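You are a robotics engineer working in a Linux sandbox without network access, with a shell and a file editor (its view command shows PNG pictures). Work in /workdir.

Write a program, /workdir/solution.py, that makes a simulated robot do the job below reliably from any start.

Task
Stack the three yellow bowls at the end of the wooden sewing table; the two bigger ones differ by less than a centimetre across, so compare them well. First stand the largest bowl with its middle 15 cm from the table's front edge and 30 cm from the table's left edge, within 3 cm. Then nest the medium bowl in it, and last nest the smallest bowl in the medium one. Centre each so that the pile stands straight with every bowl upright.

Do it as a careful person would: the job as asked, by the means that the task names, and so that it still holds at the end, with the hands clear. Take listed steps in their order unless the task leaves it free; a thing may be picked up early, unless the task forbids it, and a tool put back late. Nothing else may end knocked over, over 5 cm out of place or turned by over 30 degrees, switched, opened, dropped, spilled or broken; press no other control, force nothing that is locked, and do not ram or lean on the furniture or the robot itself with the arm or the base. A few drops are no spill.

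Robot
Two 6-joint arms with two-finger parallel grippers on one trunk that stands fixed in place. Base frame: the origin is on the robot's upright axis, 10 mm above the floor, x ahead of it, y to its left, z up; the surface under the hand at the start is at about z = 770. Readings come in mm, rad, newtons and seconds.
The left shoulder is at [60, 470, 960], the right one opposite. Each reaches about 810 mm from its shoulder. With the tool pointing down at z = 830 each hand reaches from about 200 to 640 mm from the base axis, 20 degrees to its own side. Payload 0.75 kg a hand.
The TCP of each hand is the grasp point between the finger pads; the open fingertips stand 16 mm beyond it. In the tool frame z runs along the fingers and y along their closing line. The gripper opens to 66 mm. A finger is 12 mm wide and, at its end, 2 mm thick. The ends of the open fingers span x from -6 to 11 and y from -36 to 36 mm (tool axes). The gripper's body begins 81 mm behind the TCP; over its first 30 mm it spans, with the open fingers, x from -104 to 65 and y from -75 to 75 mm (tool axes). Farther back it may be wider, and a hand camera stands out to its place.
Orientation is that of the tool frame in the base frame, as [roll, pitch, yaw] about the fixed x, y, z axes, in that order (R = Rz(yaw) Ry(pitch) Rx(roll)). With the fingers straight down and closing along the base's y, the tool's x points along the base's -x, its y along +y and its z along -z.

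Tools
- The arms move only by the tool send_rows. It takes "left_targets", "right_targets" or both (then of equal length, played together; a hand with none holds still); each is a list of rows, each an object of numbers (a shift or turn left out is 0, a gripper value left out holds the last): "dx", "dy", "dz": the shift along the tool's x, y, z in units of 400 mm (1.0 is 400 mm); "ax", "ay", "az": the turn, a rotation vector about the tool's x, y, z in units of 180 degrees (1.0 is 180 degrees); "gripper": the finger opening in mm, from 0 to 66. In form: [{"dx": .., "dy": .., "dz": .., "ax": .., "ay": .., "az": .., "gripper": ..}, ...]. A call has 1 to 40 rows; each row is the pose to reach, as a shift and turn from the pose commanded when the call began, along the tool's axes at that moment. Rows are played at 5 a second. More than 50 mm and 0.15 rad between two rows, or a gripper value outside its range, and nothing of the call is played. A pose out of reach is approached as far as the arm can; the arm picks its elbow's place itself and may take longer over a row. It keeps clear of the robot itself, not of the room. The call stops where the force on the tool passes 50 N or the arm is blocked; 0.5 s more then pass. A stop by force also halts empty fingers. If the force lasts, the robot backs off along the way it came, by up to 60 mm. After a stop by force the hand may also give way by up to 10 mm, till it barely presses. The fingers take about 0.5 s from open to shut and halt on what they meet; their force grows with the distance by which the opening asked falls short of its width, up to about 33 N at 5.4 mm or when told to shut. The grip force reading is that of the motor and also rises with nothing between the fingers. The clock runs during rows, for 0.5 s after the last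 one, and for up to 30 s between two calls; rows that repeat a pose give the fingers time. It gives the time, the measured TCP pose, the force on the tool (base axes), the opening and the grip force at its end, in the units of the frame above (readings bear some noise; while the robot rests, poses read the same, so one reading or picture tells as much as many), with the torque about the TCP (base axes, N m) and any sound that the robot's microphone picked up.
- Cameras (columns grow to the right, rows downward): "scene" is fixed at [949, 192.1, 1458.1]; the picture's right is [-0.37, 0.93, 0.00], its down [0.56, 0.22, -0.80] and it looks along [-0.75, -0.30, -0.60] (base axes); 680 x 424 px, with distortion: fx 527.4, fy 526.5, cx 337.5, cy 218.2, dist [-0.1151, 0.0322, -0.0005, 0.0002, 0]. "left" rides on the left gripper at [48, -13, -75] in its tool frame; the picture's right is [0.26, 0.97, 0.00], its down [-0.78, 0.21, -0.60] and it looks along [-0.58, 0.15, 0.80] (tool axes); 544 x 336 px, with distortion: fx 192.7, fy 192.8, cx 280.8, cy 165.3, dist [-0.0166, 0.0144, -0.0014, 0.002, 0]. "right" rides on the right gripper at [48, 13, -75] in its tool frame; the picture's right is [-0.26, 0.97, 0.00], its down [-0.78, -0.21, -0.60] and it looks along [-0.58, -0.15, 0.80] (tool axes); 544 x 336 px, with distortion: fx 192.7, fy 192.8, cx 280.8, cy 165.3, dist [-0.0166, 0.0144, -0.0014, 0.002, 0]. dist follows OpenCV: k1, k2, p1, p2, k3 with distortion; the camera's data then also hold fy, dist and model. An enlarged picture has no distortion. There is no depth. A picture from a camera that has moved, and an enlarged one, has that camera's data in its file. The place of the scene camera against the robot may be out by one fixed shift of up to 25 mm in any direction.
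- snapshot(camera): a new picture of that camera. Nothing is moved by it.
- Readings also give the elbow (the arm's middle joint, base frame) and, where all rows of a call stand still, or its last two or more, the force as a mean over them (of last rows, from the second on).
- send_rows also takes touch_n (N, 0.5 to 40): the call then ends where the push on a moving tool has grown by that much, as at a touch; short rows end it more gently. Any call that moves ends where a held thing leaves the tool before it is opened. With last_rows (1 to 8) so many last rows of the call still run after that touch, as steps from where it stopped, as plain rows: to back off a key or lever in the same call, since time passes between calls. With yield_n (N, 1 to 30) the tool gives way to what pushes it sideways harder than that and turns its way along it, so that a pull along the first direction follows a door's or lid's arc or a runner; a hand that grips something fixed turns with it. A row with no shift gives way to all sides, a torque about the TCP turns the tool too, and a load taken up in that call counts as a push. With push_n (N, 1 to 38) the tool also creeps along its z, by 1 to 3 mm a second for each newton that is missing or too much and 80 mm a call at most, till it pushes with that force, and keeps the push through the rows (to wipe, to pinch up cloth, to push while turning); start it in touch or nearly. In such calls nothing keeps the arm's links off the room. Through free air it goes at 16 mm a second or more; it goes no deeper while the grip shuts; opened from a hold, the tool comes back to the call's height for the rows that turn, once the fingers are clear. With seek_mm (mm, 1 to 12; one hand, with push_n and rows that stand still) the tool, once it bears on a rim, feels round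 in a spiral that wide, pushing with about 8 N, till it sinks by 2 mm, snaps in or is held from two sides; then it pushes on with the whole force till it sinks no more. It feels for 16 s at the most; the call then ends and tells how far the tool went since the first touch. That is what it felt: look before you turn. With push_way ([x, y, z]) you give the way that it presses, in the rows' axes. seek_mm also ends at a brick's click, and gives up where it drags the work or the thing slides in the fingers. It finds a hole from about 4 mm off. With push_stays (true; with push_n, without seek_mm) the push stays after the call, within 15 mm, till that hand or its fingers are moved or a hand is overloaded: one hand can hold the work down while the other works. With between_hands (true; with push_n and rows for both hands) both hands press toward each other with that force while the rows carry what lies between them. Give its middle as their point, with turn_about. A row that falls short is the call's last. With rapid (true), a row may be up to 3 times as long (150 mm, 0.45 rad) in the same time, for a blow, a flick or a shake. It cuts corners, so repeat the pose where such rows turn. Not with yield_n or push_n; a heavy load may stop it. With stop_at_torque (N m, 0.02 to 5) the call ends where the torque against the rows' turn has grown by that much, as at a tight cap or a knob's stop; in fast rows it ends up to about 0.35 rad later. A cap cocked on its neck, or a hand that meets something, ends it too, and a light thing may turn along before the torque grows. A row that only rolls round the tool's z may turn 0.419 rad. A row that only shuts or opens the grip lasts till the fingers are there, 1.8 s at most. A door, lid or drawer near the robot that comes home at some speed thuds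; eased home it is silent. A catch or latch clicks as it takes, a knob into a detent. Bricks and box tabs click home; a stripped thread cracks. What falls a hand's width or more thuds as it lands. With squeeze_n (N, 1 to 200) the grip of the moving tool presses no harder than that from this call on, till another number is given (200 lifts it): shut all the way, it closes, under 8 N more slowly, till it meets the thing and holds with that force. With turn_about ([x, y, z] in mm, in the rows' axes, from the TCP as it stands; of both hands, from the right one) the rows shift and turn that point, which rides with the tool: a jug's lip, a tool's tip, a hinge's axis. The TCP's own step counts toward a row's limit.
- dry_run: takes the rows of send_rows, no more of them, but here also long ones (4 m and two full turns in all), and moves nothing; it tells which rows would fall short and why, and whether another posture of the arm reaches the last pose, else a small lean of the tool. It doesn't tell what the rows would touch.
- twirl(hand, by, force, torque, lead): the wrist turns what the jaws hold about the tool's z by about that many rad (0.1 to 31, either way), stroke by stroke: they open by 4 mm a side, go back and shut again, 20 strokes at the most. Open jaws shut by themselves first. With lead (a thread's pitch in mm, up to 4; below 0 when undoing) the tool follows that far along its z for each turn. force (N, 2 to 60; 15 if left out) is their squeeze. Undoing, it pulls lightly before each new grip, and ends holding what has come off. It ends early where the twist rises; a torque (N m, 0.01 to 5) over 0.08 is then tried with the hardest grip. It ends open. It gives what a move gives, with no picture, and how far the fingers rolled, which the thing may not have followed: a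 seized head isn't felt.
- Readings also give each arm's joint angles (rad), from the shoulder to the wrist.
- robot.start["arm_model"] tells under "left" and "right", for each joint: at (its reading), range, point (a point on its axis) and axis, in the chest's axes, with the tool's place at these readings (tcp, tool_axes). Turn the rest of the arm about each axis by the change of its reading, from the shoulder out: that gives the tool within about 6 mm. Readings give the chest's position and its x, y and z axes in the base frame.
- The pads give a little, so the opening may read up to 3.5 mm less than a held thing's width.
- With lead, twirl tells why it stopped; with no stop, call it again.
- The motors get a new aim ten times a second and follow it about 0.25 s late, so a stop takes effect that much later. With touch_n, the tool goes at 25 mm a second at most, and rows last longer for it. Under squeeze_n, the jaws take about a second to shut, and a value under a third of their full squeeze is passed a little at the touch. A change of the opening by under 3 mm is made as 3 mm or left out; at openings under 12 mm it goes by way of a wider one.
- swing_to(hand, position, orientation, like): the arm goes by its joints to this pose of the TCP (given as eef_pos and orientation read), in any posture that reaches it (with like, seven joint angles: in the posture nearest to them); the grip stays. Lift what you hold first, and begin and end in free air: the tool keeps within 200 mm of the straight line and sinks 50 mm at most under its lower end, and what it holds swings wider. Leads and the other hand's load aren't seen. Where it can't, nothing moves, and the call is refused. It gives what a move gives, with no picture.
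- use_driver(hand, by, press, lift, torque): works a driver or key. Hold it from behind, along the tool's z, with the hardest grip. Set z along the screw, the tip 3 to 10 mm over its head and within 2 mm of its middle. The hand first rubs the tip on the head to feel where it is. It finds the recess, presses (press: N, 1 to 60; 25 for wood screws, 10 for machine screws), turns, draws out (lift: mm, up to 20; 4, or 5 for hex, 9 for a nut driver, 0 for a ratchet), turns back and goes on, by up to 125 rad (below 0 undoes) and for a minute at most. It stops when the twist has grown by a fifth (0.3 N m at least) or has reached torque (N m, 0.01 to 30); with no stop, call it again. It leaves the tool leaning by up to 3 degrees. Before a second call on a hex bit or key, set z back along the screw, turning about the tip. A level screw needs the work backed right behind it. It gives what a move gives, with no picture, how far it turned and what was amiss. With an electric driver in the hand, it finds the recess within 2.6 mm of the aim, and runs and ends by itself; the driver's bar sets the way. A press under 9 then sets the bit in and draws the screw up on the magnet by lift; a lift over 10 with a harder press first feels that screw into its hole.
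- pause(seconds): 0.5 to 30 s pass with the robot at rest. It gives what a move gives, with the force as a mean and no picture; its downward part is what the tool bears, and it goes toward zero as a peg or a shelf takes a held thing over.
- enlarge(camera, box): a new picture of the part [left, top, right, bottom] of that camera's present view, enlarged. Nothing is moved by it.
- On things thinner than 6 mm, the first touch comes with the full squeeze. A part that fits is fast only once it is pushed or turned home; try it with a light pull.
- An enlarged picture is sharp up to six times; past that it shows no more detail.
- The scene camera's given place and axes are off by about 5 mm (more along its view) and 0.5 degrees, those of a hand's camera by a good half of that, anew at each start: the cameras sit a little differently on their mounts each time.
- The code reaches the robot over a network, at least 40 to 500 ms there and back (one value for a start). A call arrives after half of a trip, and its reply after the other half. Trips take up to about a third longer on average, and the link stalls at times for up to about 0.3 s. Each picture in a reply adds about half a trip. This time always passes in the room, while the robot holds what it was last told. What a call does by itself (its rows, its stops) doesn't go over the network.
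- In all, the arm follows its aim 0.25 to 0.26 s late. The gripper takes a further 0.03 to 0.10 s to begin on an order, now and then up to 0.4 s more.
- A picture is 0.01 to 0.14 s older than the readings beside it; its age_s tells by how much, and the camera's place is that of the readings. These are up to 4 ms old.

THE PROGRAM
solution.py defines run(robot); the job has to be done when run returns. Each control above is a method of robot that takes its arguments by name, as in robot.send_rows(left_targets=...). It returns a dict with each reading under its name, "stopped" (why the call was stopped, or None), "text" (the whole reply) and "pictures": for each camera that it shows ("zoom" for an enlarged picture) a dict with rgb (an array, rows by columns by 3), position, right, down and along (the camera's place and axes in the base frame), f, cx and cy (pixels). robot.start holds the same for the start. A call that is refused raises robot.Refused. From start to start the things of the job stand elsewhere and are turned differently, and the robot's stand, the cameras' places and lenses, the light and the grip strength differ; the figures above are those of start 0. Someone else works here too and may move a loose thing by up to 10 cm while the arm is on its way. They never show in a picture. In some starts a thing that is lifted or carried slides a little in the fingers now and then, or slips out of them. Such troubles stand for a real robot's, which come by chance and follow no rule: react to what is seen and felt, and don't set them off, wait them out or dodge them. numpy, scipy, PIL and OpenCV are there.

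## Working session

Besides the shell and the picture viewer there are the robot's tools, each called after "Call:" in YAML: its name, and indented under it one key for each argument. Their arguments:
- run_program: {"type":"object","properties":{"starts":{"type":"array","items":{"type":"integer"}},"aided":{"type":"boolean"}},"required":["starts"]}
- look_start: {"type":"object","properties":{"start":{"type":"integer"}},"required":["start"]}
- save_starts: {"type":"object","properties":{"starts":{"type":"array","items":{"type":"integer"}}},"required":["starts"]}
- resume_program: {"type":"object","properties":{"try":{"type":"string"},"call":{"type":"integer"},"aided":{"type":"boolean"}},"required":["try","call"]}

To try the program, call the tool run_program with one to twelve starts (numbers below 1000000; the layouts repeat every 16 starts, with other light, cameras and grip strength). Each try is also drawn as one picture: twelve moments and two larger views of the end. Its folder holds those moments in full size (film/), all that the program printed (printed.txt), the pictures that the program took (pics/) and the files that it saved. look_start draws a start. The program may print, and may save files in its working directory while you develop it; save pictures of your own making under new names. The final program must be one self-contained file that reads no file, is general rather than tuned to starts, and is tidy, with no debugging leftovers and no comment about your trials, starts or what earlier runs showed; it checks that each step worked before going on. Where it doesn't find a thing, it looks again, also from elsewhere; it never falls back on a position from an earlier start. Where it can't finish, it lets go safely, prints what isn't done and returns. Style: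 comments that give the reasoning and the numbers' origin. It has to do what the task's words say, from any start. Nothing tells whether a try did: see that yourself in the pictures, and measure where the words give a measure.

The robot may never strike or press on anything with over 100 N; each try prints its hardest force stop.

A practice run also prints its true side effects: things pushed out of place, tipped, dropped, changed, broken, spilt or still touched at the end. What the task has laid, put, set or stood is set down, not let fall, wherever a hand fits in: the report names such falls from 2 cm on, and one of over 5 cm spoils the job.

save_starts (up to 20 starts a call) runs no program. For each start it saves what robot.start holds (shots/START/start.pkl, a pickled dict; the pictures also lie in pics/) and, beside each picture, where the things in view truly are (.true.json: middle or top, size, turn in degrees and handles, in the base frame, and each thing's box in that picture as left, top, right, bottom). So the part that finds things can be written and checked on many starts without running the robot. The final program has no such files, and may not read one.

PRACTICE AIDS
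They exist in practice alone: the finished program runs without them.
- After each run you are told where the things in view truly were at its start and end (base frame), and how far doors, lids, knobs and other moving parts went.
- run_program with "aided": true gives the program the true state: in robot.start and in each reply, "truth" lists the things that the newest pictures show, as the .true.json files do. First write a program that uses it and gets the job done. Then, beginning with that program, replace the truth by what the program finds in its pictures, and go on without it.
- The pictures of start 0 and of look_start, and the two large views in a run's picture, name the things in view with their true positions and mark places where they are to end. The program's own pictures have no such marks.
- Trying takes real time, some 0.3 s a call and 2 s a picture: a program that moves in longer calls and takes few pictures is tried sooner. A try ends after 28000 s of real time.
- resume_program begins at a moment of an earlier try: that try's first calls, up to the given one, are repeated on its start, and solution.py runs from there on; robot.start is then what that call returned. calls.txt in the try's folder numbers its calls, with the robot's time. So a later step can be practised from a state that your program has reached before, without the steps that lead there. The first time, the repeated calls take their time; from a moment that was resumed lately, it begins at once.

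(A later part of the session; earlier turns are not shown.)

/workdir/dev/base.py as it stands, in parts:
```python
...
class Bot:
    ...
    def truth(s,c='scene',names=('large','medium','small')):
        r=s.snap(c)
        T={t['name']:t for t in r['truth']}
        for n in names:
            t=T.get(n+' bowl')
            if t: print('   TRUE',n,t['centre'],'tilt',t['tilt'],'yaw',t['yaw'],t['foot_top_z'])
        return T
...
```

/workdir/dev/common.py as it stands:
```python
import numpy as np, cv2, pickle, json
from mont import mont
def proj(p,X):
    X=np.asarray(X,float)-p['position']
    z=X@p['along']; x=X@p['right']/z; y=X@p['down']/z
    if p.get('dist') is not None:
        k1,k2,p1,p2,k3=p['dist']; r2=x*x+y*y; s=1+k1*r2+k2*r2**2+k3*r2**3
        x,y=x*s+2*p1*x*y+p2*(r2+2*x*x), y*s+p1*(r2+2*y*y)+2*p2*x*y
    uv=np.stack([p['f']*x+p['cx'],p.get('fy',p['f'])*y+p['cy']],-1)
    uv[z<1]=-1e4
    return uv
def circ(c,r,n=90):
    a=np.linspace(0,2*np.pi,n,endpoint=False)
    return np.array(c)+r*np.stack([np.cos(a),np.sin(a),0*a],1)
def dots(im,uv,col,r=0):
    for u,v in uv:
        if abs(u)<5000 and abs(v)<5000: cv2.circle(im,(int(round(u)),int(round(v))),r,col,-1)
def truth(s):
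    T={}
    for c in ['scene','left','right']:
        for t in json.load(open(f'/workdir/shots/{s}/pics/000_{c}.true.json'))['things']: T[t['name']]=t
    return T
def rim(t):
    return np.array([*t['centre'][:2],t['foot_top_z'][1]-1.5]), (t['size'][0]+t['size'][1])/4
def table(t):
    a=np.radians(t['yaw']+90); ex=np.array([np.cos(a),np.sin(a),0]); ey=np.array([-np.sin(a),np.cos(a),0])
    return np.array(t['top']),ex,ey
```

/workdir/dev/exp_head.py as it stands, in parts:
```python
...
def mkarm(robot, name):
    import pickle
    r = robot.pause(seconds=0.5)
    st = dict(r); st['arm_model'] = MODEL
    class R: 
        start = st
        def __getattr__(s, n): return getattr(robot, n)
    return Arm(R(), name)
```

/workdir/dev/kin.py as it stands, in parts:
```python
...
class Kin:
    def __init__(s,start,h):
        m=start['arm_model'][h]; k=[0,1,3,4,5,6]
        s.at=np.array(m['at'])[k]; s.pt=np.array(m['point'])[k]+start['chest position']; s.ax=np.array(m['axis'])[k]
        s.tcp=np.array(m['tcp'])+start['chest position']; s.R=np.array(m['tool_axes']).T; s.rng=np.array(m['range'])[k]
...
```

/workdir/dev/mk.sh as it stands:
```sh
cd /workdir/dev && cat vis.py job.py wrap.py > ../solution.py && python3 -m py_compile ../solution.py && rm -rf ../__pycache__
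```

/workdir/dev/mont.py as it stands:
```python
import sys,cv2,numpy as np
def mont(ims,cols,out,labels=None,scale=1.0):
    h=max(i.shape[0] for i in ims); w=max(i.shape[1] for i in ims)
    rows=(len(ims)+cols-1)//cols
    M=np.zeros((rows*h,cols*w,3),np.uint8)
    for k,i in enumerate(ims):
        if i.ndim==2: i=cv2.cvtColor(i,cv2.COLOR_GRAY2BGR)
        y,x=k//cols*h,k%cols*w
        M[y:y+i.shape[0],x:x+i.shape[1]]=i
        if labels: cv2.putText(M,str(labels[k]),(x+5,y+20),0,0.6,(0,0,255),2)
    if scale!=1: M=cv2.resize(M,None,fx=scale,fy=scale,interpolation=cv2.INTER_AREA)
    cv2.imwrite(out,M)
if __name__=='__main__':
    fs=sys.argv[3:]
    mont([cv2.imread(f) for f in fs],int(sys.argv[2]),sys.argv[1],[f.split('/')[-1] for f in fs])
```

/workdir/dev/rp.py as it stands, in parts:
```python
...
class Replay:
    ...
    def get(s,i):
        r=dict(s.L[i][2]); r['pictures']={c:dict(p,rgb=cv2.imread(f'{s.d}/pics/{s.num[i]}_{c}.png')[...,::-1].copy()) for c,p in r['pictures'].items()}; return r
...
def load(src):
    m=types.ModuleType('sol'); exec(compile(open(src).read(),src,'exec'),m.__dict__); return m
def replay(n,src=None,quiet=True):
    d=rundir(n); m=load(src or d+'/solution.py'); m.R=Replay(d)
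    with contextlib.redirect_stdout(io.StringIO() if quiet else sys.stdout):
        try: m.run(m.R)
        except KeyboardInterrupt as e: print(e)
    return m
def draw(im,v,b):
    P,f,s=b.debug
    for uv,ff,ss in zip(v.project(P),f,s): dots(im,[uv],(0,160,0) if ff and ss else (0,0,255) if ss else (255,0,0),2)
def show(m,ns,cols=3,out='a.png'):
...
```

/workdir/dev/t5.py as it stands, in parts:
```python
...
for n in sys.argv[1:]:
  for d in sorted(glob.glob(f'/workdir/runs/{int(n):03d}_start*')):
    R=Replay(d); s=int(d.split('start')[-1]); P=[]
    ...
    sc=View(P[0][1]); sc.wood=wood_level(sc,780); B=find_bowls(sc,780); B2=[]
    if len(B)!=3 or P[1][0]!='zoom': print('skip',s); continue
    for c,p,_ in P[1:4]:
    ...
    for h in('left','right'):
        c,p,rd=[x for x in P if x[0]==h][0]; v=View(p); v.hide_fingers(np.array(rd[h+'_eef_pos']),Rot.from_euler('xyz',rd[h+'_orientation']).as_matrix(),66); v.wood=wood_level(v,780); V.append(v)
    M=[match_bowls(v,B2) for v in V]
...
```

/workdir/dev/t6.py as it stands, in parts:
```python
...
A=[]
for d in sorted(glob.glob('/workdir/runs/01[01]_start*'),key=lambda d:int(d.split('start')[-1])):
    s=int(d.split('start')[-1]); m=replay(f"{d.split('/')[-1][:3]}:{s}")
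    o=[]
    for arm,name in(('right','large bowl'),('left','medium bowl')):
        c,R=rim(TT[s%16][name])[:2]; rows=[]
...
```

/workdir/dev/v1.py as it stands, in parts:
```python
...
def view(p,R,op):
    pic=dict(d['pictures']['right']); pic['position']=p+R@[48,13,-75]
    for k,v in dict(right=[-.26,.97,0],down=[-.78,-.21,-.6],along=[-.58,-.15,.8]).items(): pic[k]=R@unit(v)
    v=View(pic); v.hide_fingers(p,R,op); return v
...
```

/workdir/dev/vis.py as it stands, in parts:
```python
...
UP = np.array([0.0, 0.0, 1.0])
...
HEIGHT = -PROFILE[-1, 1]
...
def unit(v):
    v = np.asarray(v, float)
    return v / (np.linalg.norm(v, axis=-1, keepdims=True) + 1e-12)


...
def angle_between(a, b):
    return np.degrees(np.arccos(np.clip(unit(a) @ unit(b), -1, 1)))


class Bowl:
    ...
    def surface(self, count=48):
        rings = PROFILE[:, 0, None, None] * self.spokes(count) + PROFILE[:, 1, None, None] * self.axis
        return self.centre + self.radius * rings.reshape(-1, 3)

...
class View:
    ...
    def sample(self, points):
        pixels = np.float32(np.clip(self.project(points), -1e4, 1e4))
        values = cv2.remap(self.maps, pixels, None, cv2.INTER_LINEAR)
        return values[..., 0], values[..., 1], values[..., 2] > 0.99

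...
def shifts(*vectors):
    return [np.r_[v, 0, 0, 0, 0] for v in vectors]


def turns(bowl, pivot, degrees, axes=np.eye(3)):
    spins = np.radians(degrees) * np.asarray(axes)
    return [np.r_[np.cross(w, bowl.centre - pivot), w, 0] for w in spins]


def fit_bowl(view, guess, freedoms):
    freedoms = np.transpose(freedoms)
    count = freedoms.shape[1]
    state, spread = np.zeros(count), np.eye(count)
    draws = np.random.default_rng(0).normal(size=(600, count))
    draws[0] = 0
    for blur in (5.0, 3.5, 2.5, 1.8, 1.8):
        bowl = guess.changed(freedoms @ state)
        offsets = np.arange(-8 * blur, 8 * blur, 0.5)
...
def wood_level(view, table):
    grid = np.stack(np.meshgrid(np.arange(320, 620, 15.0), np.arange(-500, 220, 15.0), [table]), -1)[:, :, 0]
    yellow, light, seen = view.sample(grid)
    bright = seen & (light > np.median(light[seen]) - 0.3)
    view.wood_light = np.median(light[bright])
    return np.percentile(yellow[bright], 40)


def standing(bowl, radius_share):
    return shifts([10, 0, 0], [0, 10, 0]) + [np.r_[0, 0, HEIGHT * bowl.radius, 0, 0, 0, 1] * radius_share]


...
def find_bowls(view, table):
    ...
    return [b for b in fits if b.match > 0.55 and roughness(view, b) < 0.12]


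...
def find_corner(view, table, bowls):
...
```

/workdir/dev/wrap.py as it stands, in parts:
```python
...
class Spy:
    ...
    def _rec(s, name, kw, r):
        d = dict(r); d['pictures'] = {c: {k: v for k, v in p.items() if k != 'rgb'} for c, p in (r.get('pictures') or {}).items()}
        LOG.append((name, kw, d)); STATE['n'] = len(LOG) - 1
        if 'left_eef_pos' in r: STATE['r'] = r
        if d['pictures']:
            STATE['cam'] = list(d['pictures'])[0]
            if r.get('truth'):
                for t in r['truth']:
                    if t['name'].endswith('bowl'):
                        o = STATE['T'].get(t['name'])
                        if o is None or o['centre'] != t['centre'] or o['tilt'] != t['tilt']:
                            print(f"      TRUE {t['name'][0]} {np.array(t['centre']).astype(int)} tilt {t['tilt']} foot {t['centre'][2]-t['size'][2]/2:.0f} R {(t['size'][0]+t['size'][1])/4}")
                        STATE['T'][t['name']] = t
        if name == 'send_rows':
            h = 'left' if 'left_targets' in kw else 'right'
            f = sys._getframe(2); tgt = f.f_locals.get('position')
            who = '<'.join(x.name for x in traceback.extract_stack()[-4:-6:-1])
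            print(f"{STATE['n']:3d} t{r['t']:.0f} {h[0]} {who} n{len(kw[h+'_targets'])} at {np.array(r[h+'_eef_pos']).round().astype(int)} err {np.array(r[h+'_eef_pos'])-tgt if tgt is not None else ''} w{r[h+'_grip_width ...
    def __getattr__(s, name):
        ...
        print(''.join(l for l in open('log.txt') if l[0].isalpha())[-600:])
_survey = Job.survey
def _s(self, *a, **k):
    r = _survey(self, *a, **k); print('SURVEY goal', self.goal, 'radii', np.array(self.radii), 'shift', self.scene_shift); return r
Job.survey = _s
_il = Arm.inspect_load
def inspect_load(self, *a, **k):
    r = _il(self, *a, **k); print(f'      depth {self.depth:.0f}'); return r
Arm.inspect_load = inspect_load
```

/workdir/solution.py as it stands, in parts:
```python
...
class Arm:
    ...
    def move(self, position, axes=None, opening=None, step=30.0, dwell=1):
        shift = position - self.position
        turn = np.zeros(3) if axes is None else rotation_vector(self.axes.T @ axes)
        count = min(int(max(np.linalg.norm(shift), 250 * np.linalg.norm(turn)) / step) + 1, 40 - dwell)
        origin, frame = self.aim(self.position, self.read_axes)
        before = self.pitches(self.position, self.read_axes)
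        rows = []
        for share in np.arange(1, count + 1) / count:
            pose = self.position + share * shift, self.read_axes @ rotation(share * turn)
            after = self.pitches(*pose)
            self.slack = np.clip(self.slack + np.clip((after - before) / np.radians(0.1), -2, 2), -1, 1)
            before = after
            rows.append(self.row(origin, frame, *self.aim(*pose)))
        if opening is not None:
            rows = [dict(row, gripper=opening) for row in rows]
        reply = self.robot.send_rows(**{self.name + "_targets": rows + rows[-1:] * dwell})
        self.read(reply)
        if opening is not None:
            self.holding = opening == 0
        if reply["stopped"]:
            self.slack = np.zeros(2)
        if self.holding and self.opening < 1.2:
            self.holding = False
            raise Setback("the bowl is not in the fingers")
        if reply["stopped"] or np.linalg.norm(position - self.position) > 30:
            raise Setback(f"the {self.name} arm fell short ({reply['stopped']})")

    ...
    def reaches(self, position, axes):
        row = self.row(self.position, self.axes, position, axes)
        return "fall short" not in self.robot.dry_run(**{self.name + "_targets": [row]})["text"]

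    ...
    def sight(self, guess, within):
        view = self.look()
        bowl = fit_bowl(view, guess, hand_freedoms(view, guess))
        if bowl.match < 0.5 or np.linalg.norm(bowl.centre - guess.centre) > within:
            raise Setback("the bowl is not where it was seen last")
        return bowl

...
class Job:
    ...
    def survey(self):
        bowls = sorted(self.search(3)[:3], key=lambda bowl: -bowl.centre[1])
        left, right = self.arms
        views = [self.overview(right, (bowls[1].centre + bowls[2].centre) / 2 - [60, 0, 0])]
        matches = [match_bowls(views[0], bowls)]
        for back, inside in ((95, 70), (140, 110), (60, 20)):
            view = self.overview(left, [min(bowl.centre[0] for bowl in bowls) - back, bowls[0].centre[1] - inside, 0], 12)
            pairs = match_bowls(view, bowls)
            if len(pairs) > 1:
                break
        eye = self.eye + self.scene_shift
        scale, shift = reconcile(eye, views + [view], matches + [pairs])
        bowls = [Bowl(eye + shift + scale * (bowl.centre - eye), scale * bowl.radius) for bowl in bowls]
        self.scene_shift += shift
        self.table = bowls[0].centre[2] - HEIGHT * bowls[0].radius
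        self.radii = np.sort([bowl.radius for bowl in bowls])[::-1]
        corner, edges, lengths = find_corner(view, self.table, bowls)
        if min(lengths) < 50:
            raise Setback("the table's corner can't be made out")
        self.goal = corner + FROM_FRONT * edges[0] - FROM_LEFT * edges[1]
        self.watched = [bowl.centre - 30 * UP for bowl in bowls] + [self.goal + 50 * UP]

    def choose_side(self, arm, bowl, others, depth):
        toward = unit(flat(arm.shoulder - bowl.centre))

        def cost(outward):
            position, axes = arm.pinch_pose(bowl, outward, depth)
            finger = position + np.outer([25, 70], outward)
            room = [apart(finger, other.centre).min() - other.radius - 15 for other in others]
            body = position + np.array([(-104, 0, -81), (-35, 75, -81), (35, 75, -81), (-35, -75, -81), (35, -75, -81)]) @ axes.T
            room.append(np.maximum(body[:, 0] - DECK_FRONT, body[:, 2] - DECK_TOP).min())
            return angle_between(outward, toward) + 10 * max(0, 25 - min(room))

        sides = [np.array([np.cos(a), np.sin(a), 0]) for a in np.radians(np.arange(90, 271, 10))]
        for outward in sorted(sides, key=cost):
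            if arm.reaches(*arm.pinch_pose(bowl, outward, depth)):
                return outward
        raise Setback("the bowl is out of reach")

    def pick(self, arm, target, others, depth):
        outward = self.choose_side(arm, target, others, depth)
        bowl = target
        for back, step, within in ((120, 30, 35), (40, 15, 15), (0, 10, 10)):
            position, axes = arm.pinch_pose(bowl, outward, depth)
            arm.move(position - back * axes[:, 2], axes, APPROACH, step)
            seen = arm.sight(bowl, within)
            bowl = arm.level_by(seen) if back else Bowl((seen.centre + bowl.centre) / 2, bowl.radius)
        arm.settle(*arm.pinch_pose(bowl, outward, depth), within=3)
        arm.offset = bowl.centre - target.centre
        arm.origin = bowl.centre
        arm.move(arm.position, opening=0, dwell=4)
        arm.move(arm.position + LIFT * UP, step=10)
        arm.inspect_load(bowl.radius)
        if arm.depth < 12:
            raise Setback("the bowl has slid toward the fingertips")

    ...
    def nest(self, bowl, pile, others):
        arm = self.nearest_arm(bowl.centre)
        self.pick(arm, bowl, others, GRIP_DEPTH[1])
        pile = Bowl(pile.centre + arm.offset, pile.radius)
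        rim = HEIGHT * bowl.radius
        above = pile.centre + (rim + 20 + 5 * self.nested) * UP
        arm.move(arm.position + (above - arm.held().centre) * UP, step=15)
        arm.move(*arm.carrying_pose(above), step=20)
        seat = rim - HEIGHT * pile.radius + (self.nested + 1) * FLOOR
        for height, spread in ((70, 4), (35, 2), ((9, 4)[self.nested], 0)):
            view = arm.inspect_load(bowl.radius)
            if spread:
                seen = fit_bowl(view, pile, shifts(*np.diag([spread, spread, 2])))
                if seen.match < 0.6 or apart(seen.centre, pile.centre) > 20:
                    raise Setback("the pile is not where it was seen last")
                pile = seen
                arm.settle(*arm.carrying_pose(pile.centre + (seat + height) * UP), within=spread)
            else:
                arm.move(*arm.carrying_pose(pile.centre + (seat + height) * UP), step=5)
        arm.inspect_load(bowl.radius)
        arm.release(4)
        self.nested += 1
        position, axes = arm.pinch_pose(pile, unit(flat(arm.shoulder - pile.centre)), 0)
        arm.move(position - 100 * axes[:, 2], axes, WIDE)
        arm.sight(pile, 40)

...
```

```bash
cd /workdir/dev; sed -i "s/if len(B)!=3 or P\[1\]\[0\]!='zoom'/if s==6 or len(B)!=3 or P[1][0]!='zoom'/" t5.py; python3 t5.py 10 11
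```

```text
skip 6
0 [ 2.8  0.  -0.3  0.   0.5  2.9  1.7  0.4] [456. 288.] [2, 3, 1]
1 [ 0.3  1.2 -1.1  0.8 -0.5  0.3 -1.2 -4.1] [549. 234.] [2, 2, 1]
2 [ 3.5 -2.2 -0.2  0.4 -1.6 -5.2  3.5 -3.4] [406. 225.] [2, 1, 1]
3 [ 2.9  5.1 -1.2  1.5 -0.3  3.1 -5.8  1. ] [541. 213.] [2, 2, 1]
4 [17.4  9.6 -1.   1.2 -3.9 -1.6 -4.3 -5.8] [563. 121.] [1, 2, 1]
5 [ 3.1 -7.8 -0.3  0.2 -0.6 -2.9 -5.2 -1.8] [404. 297.] [2, 2, 1]
10 [ -0.3   2.1  -1.4   1.   -0.    3.5 -11.6  -4.4] [481. 383.] [2, 2, 1]
11 [-1.  10.  -0.6  1.  -0.   8.9  3.4 -7.4] [284. 351.] [2, 2, 1]
12 [-0.1  9.3 -3.4  3.4 -0.   6.2 -9.1 -8.5] [472. 467.] [2, 2, 1]
13 [-4.9  8.8 -2.1  1.5  0.1 -0.2  2.8 -5.8] [426. 166.] [2, 2, 1]
14 [ 7.3  3.6 -1.5  0.2 -0.2  6.5 -2.9 -1.5] [563. 186.] [2, 2, 1]
15 [ 0.8  4.  -2.   1.4 -0.9  1.6 -1.9 -5. ] [615. 248.] [2, 2, 1]
7 [ 3.8  0.5 -1.1 -0.1  0.2  4.5  1.4  1.1] [496. 346.] [2, 2, 1]
8 [ 2.1  0.4 -1.1  0.8 -0.2  4.2 -3.4  0.4] [382. 188.] [2, 2, 1]
9 [ 0.7 -2.6 -1.   0.3 -0.5  0.2 -0.5 -4.2] [392. 158.] [2, 2, 1]
{} [ 2.6  2.8 -1.2  0.9 -0.5  2.1 -2.2 -3.3] [4.8 5.  0.8 0.8 1.  3.7 4.4 3. ]
{'n': 2} [ 2.5  2.7 -1.3  1.  -0.6  1.3 -2.1 -3.6] [4.8 6.  0.9 1.  1.1 4.8 4.7 4.2]
{'range': 0.01} [ 2.2  3.  -1.2  0.9 -0.6  2.  -3.1 -3.8] [4.8 5.  0.8 0.8 1.  3.7 4.6 3.1]
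{'scene': 8} [ 2.7  2.1 -1.2  0.9 -0.6  1.5 -2.9 -2.1] [4.7 5.1 0.8 0.9 1.2 4.8 4.4 3.2]
{'hand': 3} [ 2.8  2.8 -1.2  0.9 -0.6  2.2 -2.  -3.4] [5.1 5.  0.8 0.9 1.1 3.6 4.4 3.1]
{'range': 0.05} [ 2.7  1.9 -1.2  0.9 -0.4  2.1 -1.6 -2.4] [4.8 4.8 0.8 0.9 1.1 3.9 4.5 3.1]
{'axis': 9} [ 2.4  2.9 -1.3  1.  -0.6  1.1 -2.3 -4.1] [5.7 5.4 0.8 0.8 1.1 3.7 4.5 3.2]
```

```bash
cd /workdir/dev; cat > t8.py <<'E'
import vis,pickle
from vis import *
from common import rim
np.set_printoptions(precision=0,suppress=True,linewidth=200)
G=pickle.load(open('goals.pkl','rb')); TT=pickle.load(open('truth.pkl','rb'))
E=[]
for s in range(48):
    st=pickle.load(open(f'/workdir/shots/{s}/start.pkl','rb')); sc=View(st['pictures']['scene']); table=780; sc.wood=wood_level(sc,table); B=find_bowls(sc,table)
    if len(B)<2: continue
    tc=np.array([rim(TT[s%16][n+' bowl'])[0] for n in ('large','medium','small')])
    off=np.mean([b.centre-tc[np.argmin(np.linalg.norm(tc-b.centre,axis=1))] for b in B],0)
    C,ax,ln=find_corner(sc,table,B+[Bowl(tc[1],70)]); g=C+150*ax[0]-300*ax[1]
    E.append(np.r_[s,(g-off-G[s%16][0])[:2],ln])
print(' | '.join(' '.join(str(int(x)) for x in e) for e in E))
E
python3 t8.py
```

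```text
0 3 5 289 311 | 1 -2 6 386 324 | 2 1 8 332 212 | 3 3 9 381 57 | 4 0 12 587 40 | 5 -3 7 460 77 | 6 -2 8 422 140 | 7 0 1 388 47 | 8 2 0 552 6 | 9 2 -8 565 17 | 10 0 8 278 100 | 11 2 -4 633 3 | 12 7 9 204 249 | 13 -2 10 285 301 | 14 0 7 343 277 | 15 3 -9 273 12 | 16 1 2 379 404 | 17 -3 3 379 266 | 18 2 4 478 40 | 19 -104 52 502 48 | 20 2 10 328 328 | 21 0 9 351 242 | 22 1 7 410 223 | 23 2 -8 429 6 | 24 1 2 453 171 | 25 -2 -2 499 377 | 26 0 4 482 32 | 27 0 1 428 235 | 28 -1 12 253 111 | 29 0 -1 272 7 | 30 2 7 315 13 | 31 4 0 455 36 | 32 1 -7 443 14 | 33 0 2 387 236 | 34 1 4 456 76 | 35 0 11 659 192 | 36 0 -7 607 86 | 37 -2 9 363 381 | 38 0 2 456 96 | 39 0 -7 332 27 | 40 4 1 423 210 | 41 -2 11 375 93 | 42 1 6 354 54 | 43 -52 -830 694 0 | 44 -36 9 222 247 | 45 -2 -2 520 74 | 46 -3 10 425 56 | 47 2 4 274 243
```

```bash
cd /workdir/dev; cat > ds2.py <<'E'
from rp import *
import vis
Z=[]
for d in sorted(glob.glob('/workdir/runs/01[01]_start*'),key=lambda d:int(d.split('start')[-1])):
    s=int(d.split('start')[-1]); m=replay(f"{d.split('/')[-1][:3]}:{s}"); seen=set()
    for f in m.FITS:
        v=f['view']
        if v.focal[0]>900 and f['fit'].radius>64:
            T=f['T']; l=np.array(T['large bowl']['centre']); b=f['fit']
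            n=sum(np.linalg.norm(np.array(T[k+' bowl']['centre'])[:2]-l[:2])<15 for k in('medium','small')) if np.linalg.norm(b.centre[:2]-l[:2])<60 else -1
            if (n,T['large bowl']['tilt']>20) in seen or n<0: continue
            seen.add((n,T['large bowl']['tilt']>20))
            Z.append(dict(s=s,n=n,T=T,wood=v.wood,b=(b.centre,b.radius),pic=dict(rgb=v.rgb,position=f['pos'],right=f['axes'][0],down=f['axes'][1],along=f['axes'][2],f=v.focal[0],fy=v.focal[1],cx=v.middle[0],cy=v.middle[1])))
pickle.dump(Z,open('zooms.pkl','wb')); print(len(Z))
E
python3 ds2.py
cat >> vis.py <<'E'


def nested_in(view, pile, radii):
    spokes = pile.spokes(72)
    facing = spokes @ unit((view.position - pile.centre) * [1, 1, 0])
    lines = pile.centre + radii[1] * spokes[facing > 0.35, None] + np.arange(-7, 11, 0.5)[:, None] * UP
    light = view.sample(lines)[1]
    banks = np.minimum(np.maximum.accumulate(light, 1), np.maximum.accumulate(light[:, ::-1], 1)[:, ::-1])
    valley = (banks - light).max(1)
    rim = pile.centre + (HEIGHT * (radii[2] - pile.radius) + 14) * UP
    light = view.sample(rim + (radii[2] + np.arange(-9, 9, 0.5))[:, None] * spokes[facing < 0.1, None])[1]
    step = (light[:, :-4] - light[:, 4:]).max(1)
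    return np.percentile(valley, [25, 50, 75]), np.percentile(step, [10, 25, 50, 75])
E
cat > t9.py <<'E'
from vis import *
import pickle
np.set_printoptions(precision=2,suppress=True,linewidth=200)
Z=pickle.load(open('zooms.pkl','rb')); O={0:[],1:[],2:[]}
for z in Z:
    if z['T']['large bowl']['tilt']>20: continue
    v=View(z['pic']); v.wood=z['wood']; b=Bowl(*z['b']); b=fit_bowl(v,b,standing(b,0.04))
    R=np.array([sum(z['T'][k+' bowl']['size'][:2])/4 for k in('large','medium','small')])
    if z['n']==0: r0=b.radius
    O[z['n']].append(np.r_[np.concatenate(nested_in(v,b,R*r0/R[0])),b.radius-r0,b.match])
for n in O: A=np.array(O[n]); print(n,len(A),A.min(0),A.max(0))
E
python3 t9.py
```

```text
41
0 16 [ 0.    0.    0.01 -0.    0.    0.01  0.01  0.    0.85] [0.02 0.03 0.04 0.02 0.02 0.02 0.03 0.   1.  ]
1 15 [ 0.19  0.6   0.79 -0.    0.    0.01  0.01 -1.86  0.9 ] [0.87 0.96 1.1  0.01 0.02 0.02 0.03 1.41 1.  ]
2 9 [ 0.16  0.49  0.8   0.69  0.74  0.77  0.83 -1.84  0.92] [0.87 0.94 1.08 0.87 0.91 0.97 1.06 1.41 1.  ]
```

```bash
cd /workdir/dev; cat >> vis.py <<'E'


TIPPED = np.radians(54)


def lying(spot, radius, heading, table):
    bowl = Bowl(np.zeros(3), radius, np.cos(TIPPED) * UP + np.sin(TIPPED) * heading)
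    bowl.centre = (spot + 0.45 * radius * bowl.axis) * [1, 1, 0] + (table - bowl.surface()[:, 2].min()) * UP
    return bowl
E
cat > t10.py <<'E'
from vis import *
from rp import *
np.set_printoptions(precision=2,suppress=True,linewidth=200)
m=replay('11:6'); ims=[]
print([ (k,v) for k,v in m.FITS[-1]['T']['large bowl'].items()])
for f in m.FITS:
    if f['n'] in (38,41) or (f['n']==35 and f['who']=='find_bowls' and np.linalg.norm(f['fit'].centre[:2]-[460,-200])<60):
        v=f['view']; g=f['fit']; out=[]
        for a in np.radians(np.arange(0,360,30)):
            b=lying(g.centre,76.6,np.array([np.cos(a),np.sin(a),0]),776.6); mid=b.centre-0.45*b.radius*b.axis
            fr=shifts([10,0,0],[0,10,0],[0,0,4])+turns(b,mid,12,[UP])+turns(b,mid,3)
            b=fit_bowl(v,b,fr); b=fit_bowl(v,b,fr); out.append(b)
        print(f['n'],f'standing m{g.match:.2f} s{g.score:.2f}',' '.join(f'{np.degrees(np.arctan2(b.axis[1],b.axis[0])):.0f}:{b.score:.2f}' for b in out))
        b=max(out,key=lambda b:b.score); print('  ',b.centre,b.centre-b.axis*45,angle_between(b.axis,UP),b.match)
        im=v.rgb[...,::-1].copy(); draw(im,v,b); ims.append(cv2.resize(im,(544,336)))
mont(ims,3,'a.png')
E
python3 t10.py
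```

```text
[('name', 'large bowl'), ('centre', [455.0, -213.0, 841.0]), ('size', [150.0, 146.0, 90.0]), ('yaw', 86.0), ('tilt', 54), ('foot_top_z', [737.0, 944.0])]
35 standing m0.56 s0.40 53:0.59 53:0.60 54:0.60 106:0.53 108:0.55 134:0.43 136:0.43 -117:0.40 -109:0.41 -103:0.43 -45:0.28 -44:0.29
   [ 478.6 -181.3  865.6] [ 457.3 -210.1  838.4] 52.876366723476096 0.9259259259259259
38 standing m0.65 s0.43 54:0.68 54:0.68 54:0.68 105:0.53 107:0.56 115:0.60 112:0.57 178:0.27 -115:0.40 -91:0.44 -44:0.28 -15:0.30
   [ 478.1 -183.9  862. ] [ 456.5 -213.7  836.1] 54.855078126112055 1.0
41 standing m0.48 s0.29 41:0.49 43:0.67 43:0.67 43:0.67 130:0.20 175:0.30 -168:0.34 -164:0.42 -88:0.45 -88:0.45 -87:0.45 -27:0.24
   [ 478.2 -186.8  859.2] [ 451.  -212.4  834.1] 56.0944941976341 1.0
```

View /workdir/dev/a.png

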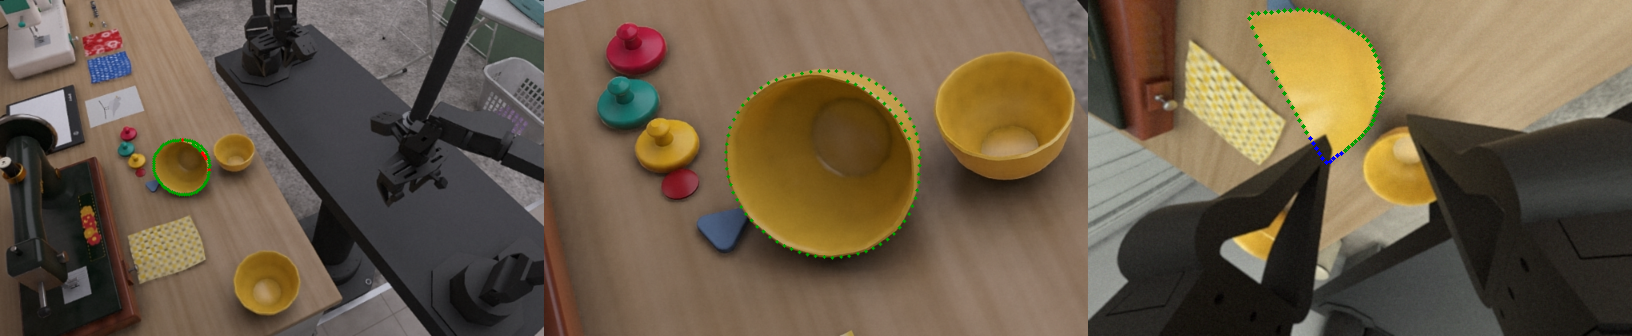

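```bash
cd /workdir/dev; cat > t11.py <<'E'
from rp import *
np.set_printoptions(precision=1,suppress=True,linewidth=200)
G=pickle.load(open('goals.pkl','rb')); TT=pickle.load(open('truth.pkl','rb'))
O={'medium bowl':[],'small bowl':[]}
for n in sys.argv[1:]:
  for d in sorted(glob.glob(f'/workdir/runs/{int(n):03d}_start*'),key=lambda d:int(d.split('start')[-1])):
    s=int(d.split('start')[-1]); m=replay(f'{n}:{s}'); F=m.FITS
    if not F[-1]['T']: continue
    for i,f in enumerate(F):
        if f['who']=='nest' and np.abs(f['freedoms'][0][0])<3:
            h=max(F[i-2:i],key=lambda x:x['fit'].score-0.004*x['fit'].chi**2)['fit']; p=f['fit']; k='medium bowl' if h.radius>64 else 'small bowl'
            est=h.centre-h.axis*m.HEIGHT*h.radius/2-(p.centre-[0,0,m.HEIGHT*p.radius/2]); tr=np.array(f['T'][k]['centre'])-f['T']['large bowl']['centre']
            fin=F[-1]['T'][k]['centre'][2]-F[-1]['T']['large bowl']['centre'][2]
            O[k].append(np.r_[s,tr-est,fin+m.HEIGHT*(p.radius-h.radius)/2])
for k in O: A=np.array(O[k]); print(k); print(A.T); print(A.mean(0),A.std(0))
if 0:
  print([round((np.array(TT[s]['small bowl']['centre'])-G[s][0])@[np.cos(G[s][1]),np.sin(G[s][1]),0]+150) for s in range(16)])
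E
python3 t11.py 11; python3 - <<'E'
import pickle,numpy as np
G=pickle.load(open('/workdir/dev/goals.pkl','rb')); TT=pickle.load(open('/workdir/dev/truth.pkl','rb'))
def ds(p,a,b):
    t=np.clip((p-a)@(b-a)/((b-a)@(b-a)),0,1); return np.linalg.norm(p-a-t*(b-a))
for k in ('small','medium','large'):
    P=np.array([[(np.array(TT[s][k+' bowl']['centre'])-G[s][0])@v for v in([np.cos(G[s][1]),np.sin(G[s][1]),0],[-np.sin(G[s][1]),np.cos(G[s][1]),0])] for s in range(16)])+[150,-300]; print(k,P.min(0).round(),P.max(0).round())
print([round(ds(np.array(TT[s]['small bowl']['centre'][:2]),np.array(TT[s]['large bowl']['centre'][:2]),G[s][0][:2])) for s in range(16)])
E
```

```text
medium bowl
[[ 7.   8.   9.  10.  11.  12.  13.  14.  15. ]
 [-3.7  3.9  1.7 -1.7  6.  -2.4 -1.1 -1.8  1.1]
 [ 4.4 -2.1 -2.3  1.9  4.3  1.3  6.9  2.5  3.9]
 [ 3.8 -2.3 -4.5  1.5 -3.5  0.1  4.5  3.7 -1.3]
 [ 8.8 12.3  8.8 11.1  9.2  9.4  9.5  9.4  8.2]]
[11.   0.2  2.3  0.2  9.6] [2.6 3.  2.9 3.2 1.2]
small bowl
[[ 7.   8.   9.  10.  11.  12.  13.  14.  15. ]
 [ 1.7 -2.2  0.6  2.3  3.5  2.3 -0.8 -0.2  2.6]
 [ 3.4  3.4  3.   3.8  2.8  7.6  4.9  2.2  3. ]
 [ 0.1  1.2 -0.4 -1.5 -3.  -1.4 -2.2 -1.3 -0.7]
 [13.8 17.2 13.7 15.7 14.1 14.  14.  13.6 13.9]]
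[11.   1.1  3.8 -1.  14.4] [2.6 1.7 1.5 1.2 1.1]
small [  63. -546.] [  81. -452.]
medium [ 124. -130.] [156. -90.]
large [ 230. -490.] [ 234. -489.]
[157, 157, 130, 178, 143, 171, 135, 156, 130, 136, 141, 149, 130, 161, 141, 130]
```

```bash
cd /workdir/dev; mkdir -p old; cp vis.py job.py wrap.py old/; cat > vis.py <<'E'
"""Stand the largest of three bowls at a given place on the table and nest the other two in it.

Seeing: the bowls share one shape, so the outline of that shape is fitted to the pictures. The
scene camera compares their sizes, hand and scene cameras together find the table's corner, and the
hand cameras steer the last centimetres, since the arms' own readings are some millimetres out.

Handling: the bowls are wider than the gripper opens, so each is pinched by its wall.

Every step starts from a fresh look at the table and does whatever is due next. That look is also
the check of the step before, and it deals with a bowl that has been moved or has slipped.

Lengths are in mm, and in the base frame unless said otherwise.
"""
import cv2
import numpy as np
from scipy.ndimage import gaussian_filter1d, maximum_filter1d
from scipy.optimize import least_squares

UP = np.array([0.0, 0.0, 1.0])

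# The task's place for the pile, from the table's front and left edges.
FROM_FRONT, FROM_LEFT = 150.0, 300.0
# How far off a pile of one, two and three bowls may stand before it is set right. The task allows
# 30 mm; a good 10 are kept for the error of the place itself, and each nesting may nudge it by 4.
LEEWAY = (10.0, 14.0, 18.0)

# The bowls' silhouette from rim to foot, as (radius, height), in rim radii. Sizes are measured.
PROFILE = np.array([(1.0, 0.0), (0.962, -0.15), (0.925, -0.37), (0.873, -0.60), (0.753, -0.84),
                    (0.553, -1.02), (0.413, -1.10), (0.41, -1.18)])
HEIGHT = -PROFILE[-1, 1]
WALL = 0.045                # thickness at the rim, in rim radii
LEAN = np.radians(14)       # of the wall below the rim: the first stretch of PROFILE
TIPPED = np.radians(54)     # tilt of a bowl that lies on its belly and the edge of its foot
FLOORS = (0.13, 0.195)      # foot of the nested medium and small bowl over the table, in large radii

# The gripper in tool axes. The fingertips stand TIP beyond the TCP; FINGER and KNUCKLE are hulls
# round one shut finger, as the hand's camera shows it.
TIP = 16.0
FINGER = np.array([(6, 0, 16), (6, 2, 16), (-6, 0, 16), (22, 15, -35), (-19, 0, -50), (22, 0, -50)])
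KNUCKLE = np.array([(21, 5, -38), (21, 36, -38), (28, 5, -52), (28, 38, -52), (-30, 5, -60), (0, 70, -70)])
BODY = np.array([(-104, 0, -81), (-35, 75, -81), (35, 75, -81), (-35, -75, -81), (35, -75, -81)])
DECK_FRONT, DECK_TOP = 180.0, 890.0     # the plate that carries the arms

# Finger openings: all the way; 20 mm of play on either side of a wall; just clear of a wall.
WIDE, APPROACH, AJAR = 66.0, 44.0, 16.0
# How far below the rim the fingertips pinch: as deep as the wall is straight; less for a bowl that
# goes into another, where the outer finger is in the way; on the full pile, above the small rim.
DEEP, SHALLOW, BRIM = 26.0, 19.0, 8.0
# Carrying heights: clear of flat things on the table; just off the table, for a short way.
LIFT, SKIM = 30.0, 8.0


class Setback(Exception):
    """A step did not go as planned; the job goes on from a fresh look."""


# ------------------------------------------------------------------------------------ geometry

def unit(v):
    v = np.asarray(v, float)
    return v / (np.linalg.norm(v, axis=-1, keepdims=True) + 1e-12)


def flat(v):
    return np.asarray(v, float) * [1, 1, 0]


def apart(a, b):
    """Distance as seen from above."""
    return np.linalg.norm(flat(a - b), axis=-1)


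def distance_to_segment(points, a, b):
    share = np.clip((points - a) @ (b - a) / ((b - a) @ (b - a) + 1e-9), 0, 1)
    return np.linalg.norm(points - a - np.multiply.outer(share, b - a), axis=-1)


def rotation(vector):
    return cv2.Rodrigues(np.asarray(vector, float))[0]


def rotation_vector(matrix):
    return cv2.Rodrigues(np.ascontiguousarray(matrix))[0].ravel()


def degrees_between(a, b):
    return np.degrees(np.arccos(np.clip(unit(a) @ unit(b), -1, 1)))


def turn_onto(a, b):
    """The least rotation that takes direction a to direction b."""
    return rotation(unit(np.cross(a, b)) * np.radians(degrees_between(a, b)))


def square_to(axis):
    """Two unit vectors at right angles to the axis and to each other."""
    a = unit(np.cross(axis, [1, 0, 0] if abs(axis[0]) < 0.8 else [0, 1, 0]))
    return a, np.cross(axis, a)


class Bowl:
    """A bowl, given by the middle and the radius of its rim and by the way its mouth faces."""

    def __init__(self, centre, radius, axis=UP):
        self.centre, self.radius, self.axis = np.array(centre, float), float(radius), unit(axis)
        self.holds = 0      # bowls nested in it
        # Of a bowl fitted to a picture: the share of its outline in view, the share of that which
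        # lies on an edge, and the fit's merit, by which rival fits are compared.
        self.seen = self.match = self.score = 0.0

    @property
    def middle(self):
        return self.centre - HEIGHT / 2 * self.radius * self.axis

    @property
    def tipped(self):
        return degrees_between(self.axis, UP) > np.degrees(TIPPED) / 2

    def spokes(self, count):
        a, b = square_to(self.axis)
        angles = np.arange(count)[:, None] * 2 * np.pi / count
        return np.cos(angles) * a + np.sin(angles) * b

    def surface(self):
        rings = PROFILE[:, 0, None, None] * self.spokes(48) + PROFILE[:, 1, None, None] * self.axis
        return self.centre + self.radius * rings.reshape(-1, 3)

    def changed(self, change):
        """The bowl after a change: shift (3 numbers), rotation vector (3) and relative growth (1)."""
        return Bowl(self.centre + change[:3], self.radius * (1 + change[6]), rotation(change[3:6]) @ self.axis)


# A fit may vary a bowl along "freedoms": changes, each as large as one standard deviation.

def shifts(*vectors):
    return [np.r_[v, 0, 0, 0, 0] for v in vectors]


def turns(bowl, pivot, degrees, axes=np.eye(3)):
    return [np.r_[np.cross(w, bowl.centre - pivot), w, 0] for w in np.radians(degrees) * np.asarray(axes)]


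def on_table(bowl, growth):
    """A bowl on the table may slide and grow upward; one that lies on its side may also swing round."""
    freedoms = shifts([10, 0, 0], [0, 10, 0]) + [growth * np.r_[0, 0, HEIGHT * bowl.radius, 0, 0, 0, 1]]
    return freedoms + (turns(bowl, bowl.middle, 3, np.diag([1, 1, 4])) if bowl.tipped else [])


def from_hand(view, bowl, spread):
    """A hand's camera is some mm and about 3 degrees from where it is read; the bowl seems as far out."""
    freedoms = shifts(*spread * np.eye(3)) + turns(bowl, view.position, 3)
    return freedoms + (turns(bowl, bowl.middle, 10, [UP]) if bowl.tipped else [])


# -------------------------------------------------------------------------------------- seeing

class View:
    """A picture with its camera. Colours are logarithms, so that shade leaves "yellow" unchanged."""

    def __init__(self, picture, wood=None):
        self.position = np.array(picture["position"], float)
        self.axes = np.array([picture[k] for k in ("right", "down", "along")], float)
        self.focal = np.array([picture["f"], picture.get("fy", picture["f"])])
        self.middle = np.array([picture["cx"], picture["cy"]])
        self.distortion = picture.get("dist", np.zeros(5))
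        colour = np.log(cv2.GaussianBlur(np.float32(picture["rgb"]), (0, 0), 0.7) + 12)
        light = 0.25 * colour[..., 0] + 0.75 * colour[..., 1]
        self.maps = np.dstack([light - colour[..., 2], light, np.ones_like(light)])
        self.size = np.array(light.shape[::-1])
        self.wood, self.wood_light = wood, None

    def project(self, points):
        local = (np.asarray(points, float) - self.position) @ self.axes.T
        depth = np.maximum(local[..., 2], 1.0)
        x, y = local[..., 0] / depth, local[..., 1] / depth
        k1, k2, p1, p2, k3 = self.distortion
        # The limits keep points far outside the picture from folding back into it.
        r2 = np.minimum(x * x + y * y, 4.0)
        radial = 1 + r2 * (k1 + r2 * (k2 + r2 * k3)) + 2 * np.clip(p1 * y + p2 * x, -0.02, 0.02)
        return np.stack([x * radial + p2 * r2, y * radial + p1 * r2], -1) * self.focal + self.middle

    def sample(self, points):
        """Yellowness, brightness and visibility at a two-dimensional array of points in the room."""
        pixels = np.float32(np.clip(self.project(points), -1e4, 1e4))
        values = cv2.remap(self.maps, pixels, None, cv2.INTER_LINEAR)
        return values[..., 0], values[..., 1], values[..., 2] > 0.99

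    def learn_wood(self, table):
        """Take the table's colour, against the camera's cast, from the stretch within the arms' reach."""
        grid = np.stack(np.meshgrid(np.arange(320, 620, 15.0), np.arange(-500, 220, 15.0), [table]), -1)
        yellow, light, seen = self.sample(grid[:, :, 0])
        if not seen.any():
            raise Setback("the table is not in view")
        bright = seen & (light > np.median(light[seen]) - 0.3)      # leaves out arms and shadows
        self.wood, self.wood_light = np.percentile(yellow[bright], 40), np.median(light[bright])

    def hide(self, points, margin):
        """Count what lies behind the hull of these points, and so many pixels round it, as unseen."""
        hull = cv2.convexHull(np.int32(np.clip(self.project(points), -1e4, 1e4)))
        seen = self.maps[..., 2].copy()
        cv2.fillConvexPoly(seen, hull, 0)
        cv2.polylines(seen, [hull], True, 0, 2 * margin)
        self.maps = np.dstack([self.maps[..., :2], seen])


def outline(bowl, eye, count=72):
    """Evenly spaced points of the bowl's silhouette as seen from the eye, and their outward normals."""
    sight = unit(bowl.centre - eye)
    surface = bowl.surface()
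    rays = surface - eye
    image = rays @ np.transpose(square_to(sight)) / np.maximum(rays @ sight, 1.0)[:, None]
    hull = cv2.convexHull(np.float32(image), returnPoints=False).ravel()
    loop = surface[np.append(hull, hull[0])]
    lengths = np.linalg.norm(np.cross(np.diff(loop, axis=0), unit(loop[1:] - eye)), axis=1)
    way = np.append(0, np.cumsum(lengths))
    marks = (np.arange(count) + 0.5) * way[-1] / count
    side = np.searchsorted(way, marks) - 1
    points = np.stack([np.interp(marks, way, loop[:, k]) for k in range(3)], 1)
    normals = unit(np.cross(loop[side] - eye, loop[side + 1] - eye))
    return points, normals * np.sign(normals @ (eye - surface.mean(0)))[:, None]


def near_rim(bowl, eye, count=72):
    """The stretch of rim that crosses the silhouette: points, normals and the rim's apparent width."""
    spokes = bowl.spokes(count)
    points = bowl.centre + bowl.radius * (1 - WALL / 2) * spokes
    back = unit(eye - points)
    keep = ((back * (spokes - np.tan(LEAN) * bowl.axis)).sum(1) > 0.1) & (back @ bowl.axis > 0.1)
    normals = unit(np.cross(np.cross(bowl.axis, spokes), back))
    return points[keep], normals[keep], (normals * spokes).sum(1)[keep] * WALL * bowl.radius


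def evidence(view, bowl, offsets):
    """How much (0 to 1) the picture looks like a bowl's edge at these offsets across its outline.

    Gives the outline's points and normals, and that strength and the visibility for each offset.
    A step of 0.2 counts half; the bowls are yellower than the wood by 0.15 at the least.
    """
    def across(points, normals, shift):
        return view.sample(points[:, None] + (offsets + shift[:, None])[..., None] * normals[:, None])

    def pixel(points):
        return np.linalg.norm(points - view.position, axis=1) / view.focal[0]

    def rate(step, yellow):
        return np.maximum(step, 0) / (np.abs(step) + 0.2) * np.clip((yellow - view.wood) / 0.15, 0, 1)

    # The silhouette is where the yellow ends; an edge with more yellow beyond it counts less.
    edge, edge_normals = outline(bowl, view.position)
    gap = np.maximum(1.5 * pixel(edge), 0.8)
    y_in, l_in, seen_in = across(edge, edge_normals, -gap)
    y_out, l_out, seen_out = across(edge, edge_normals, gap)
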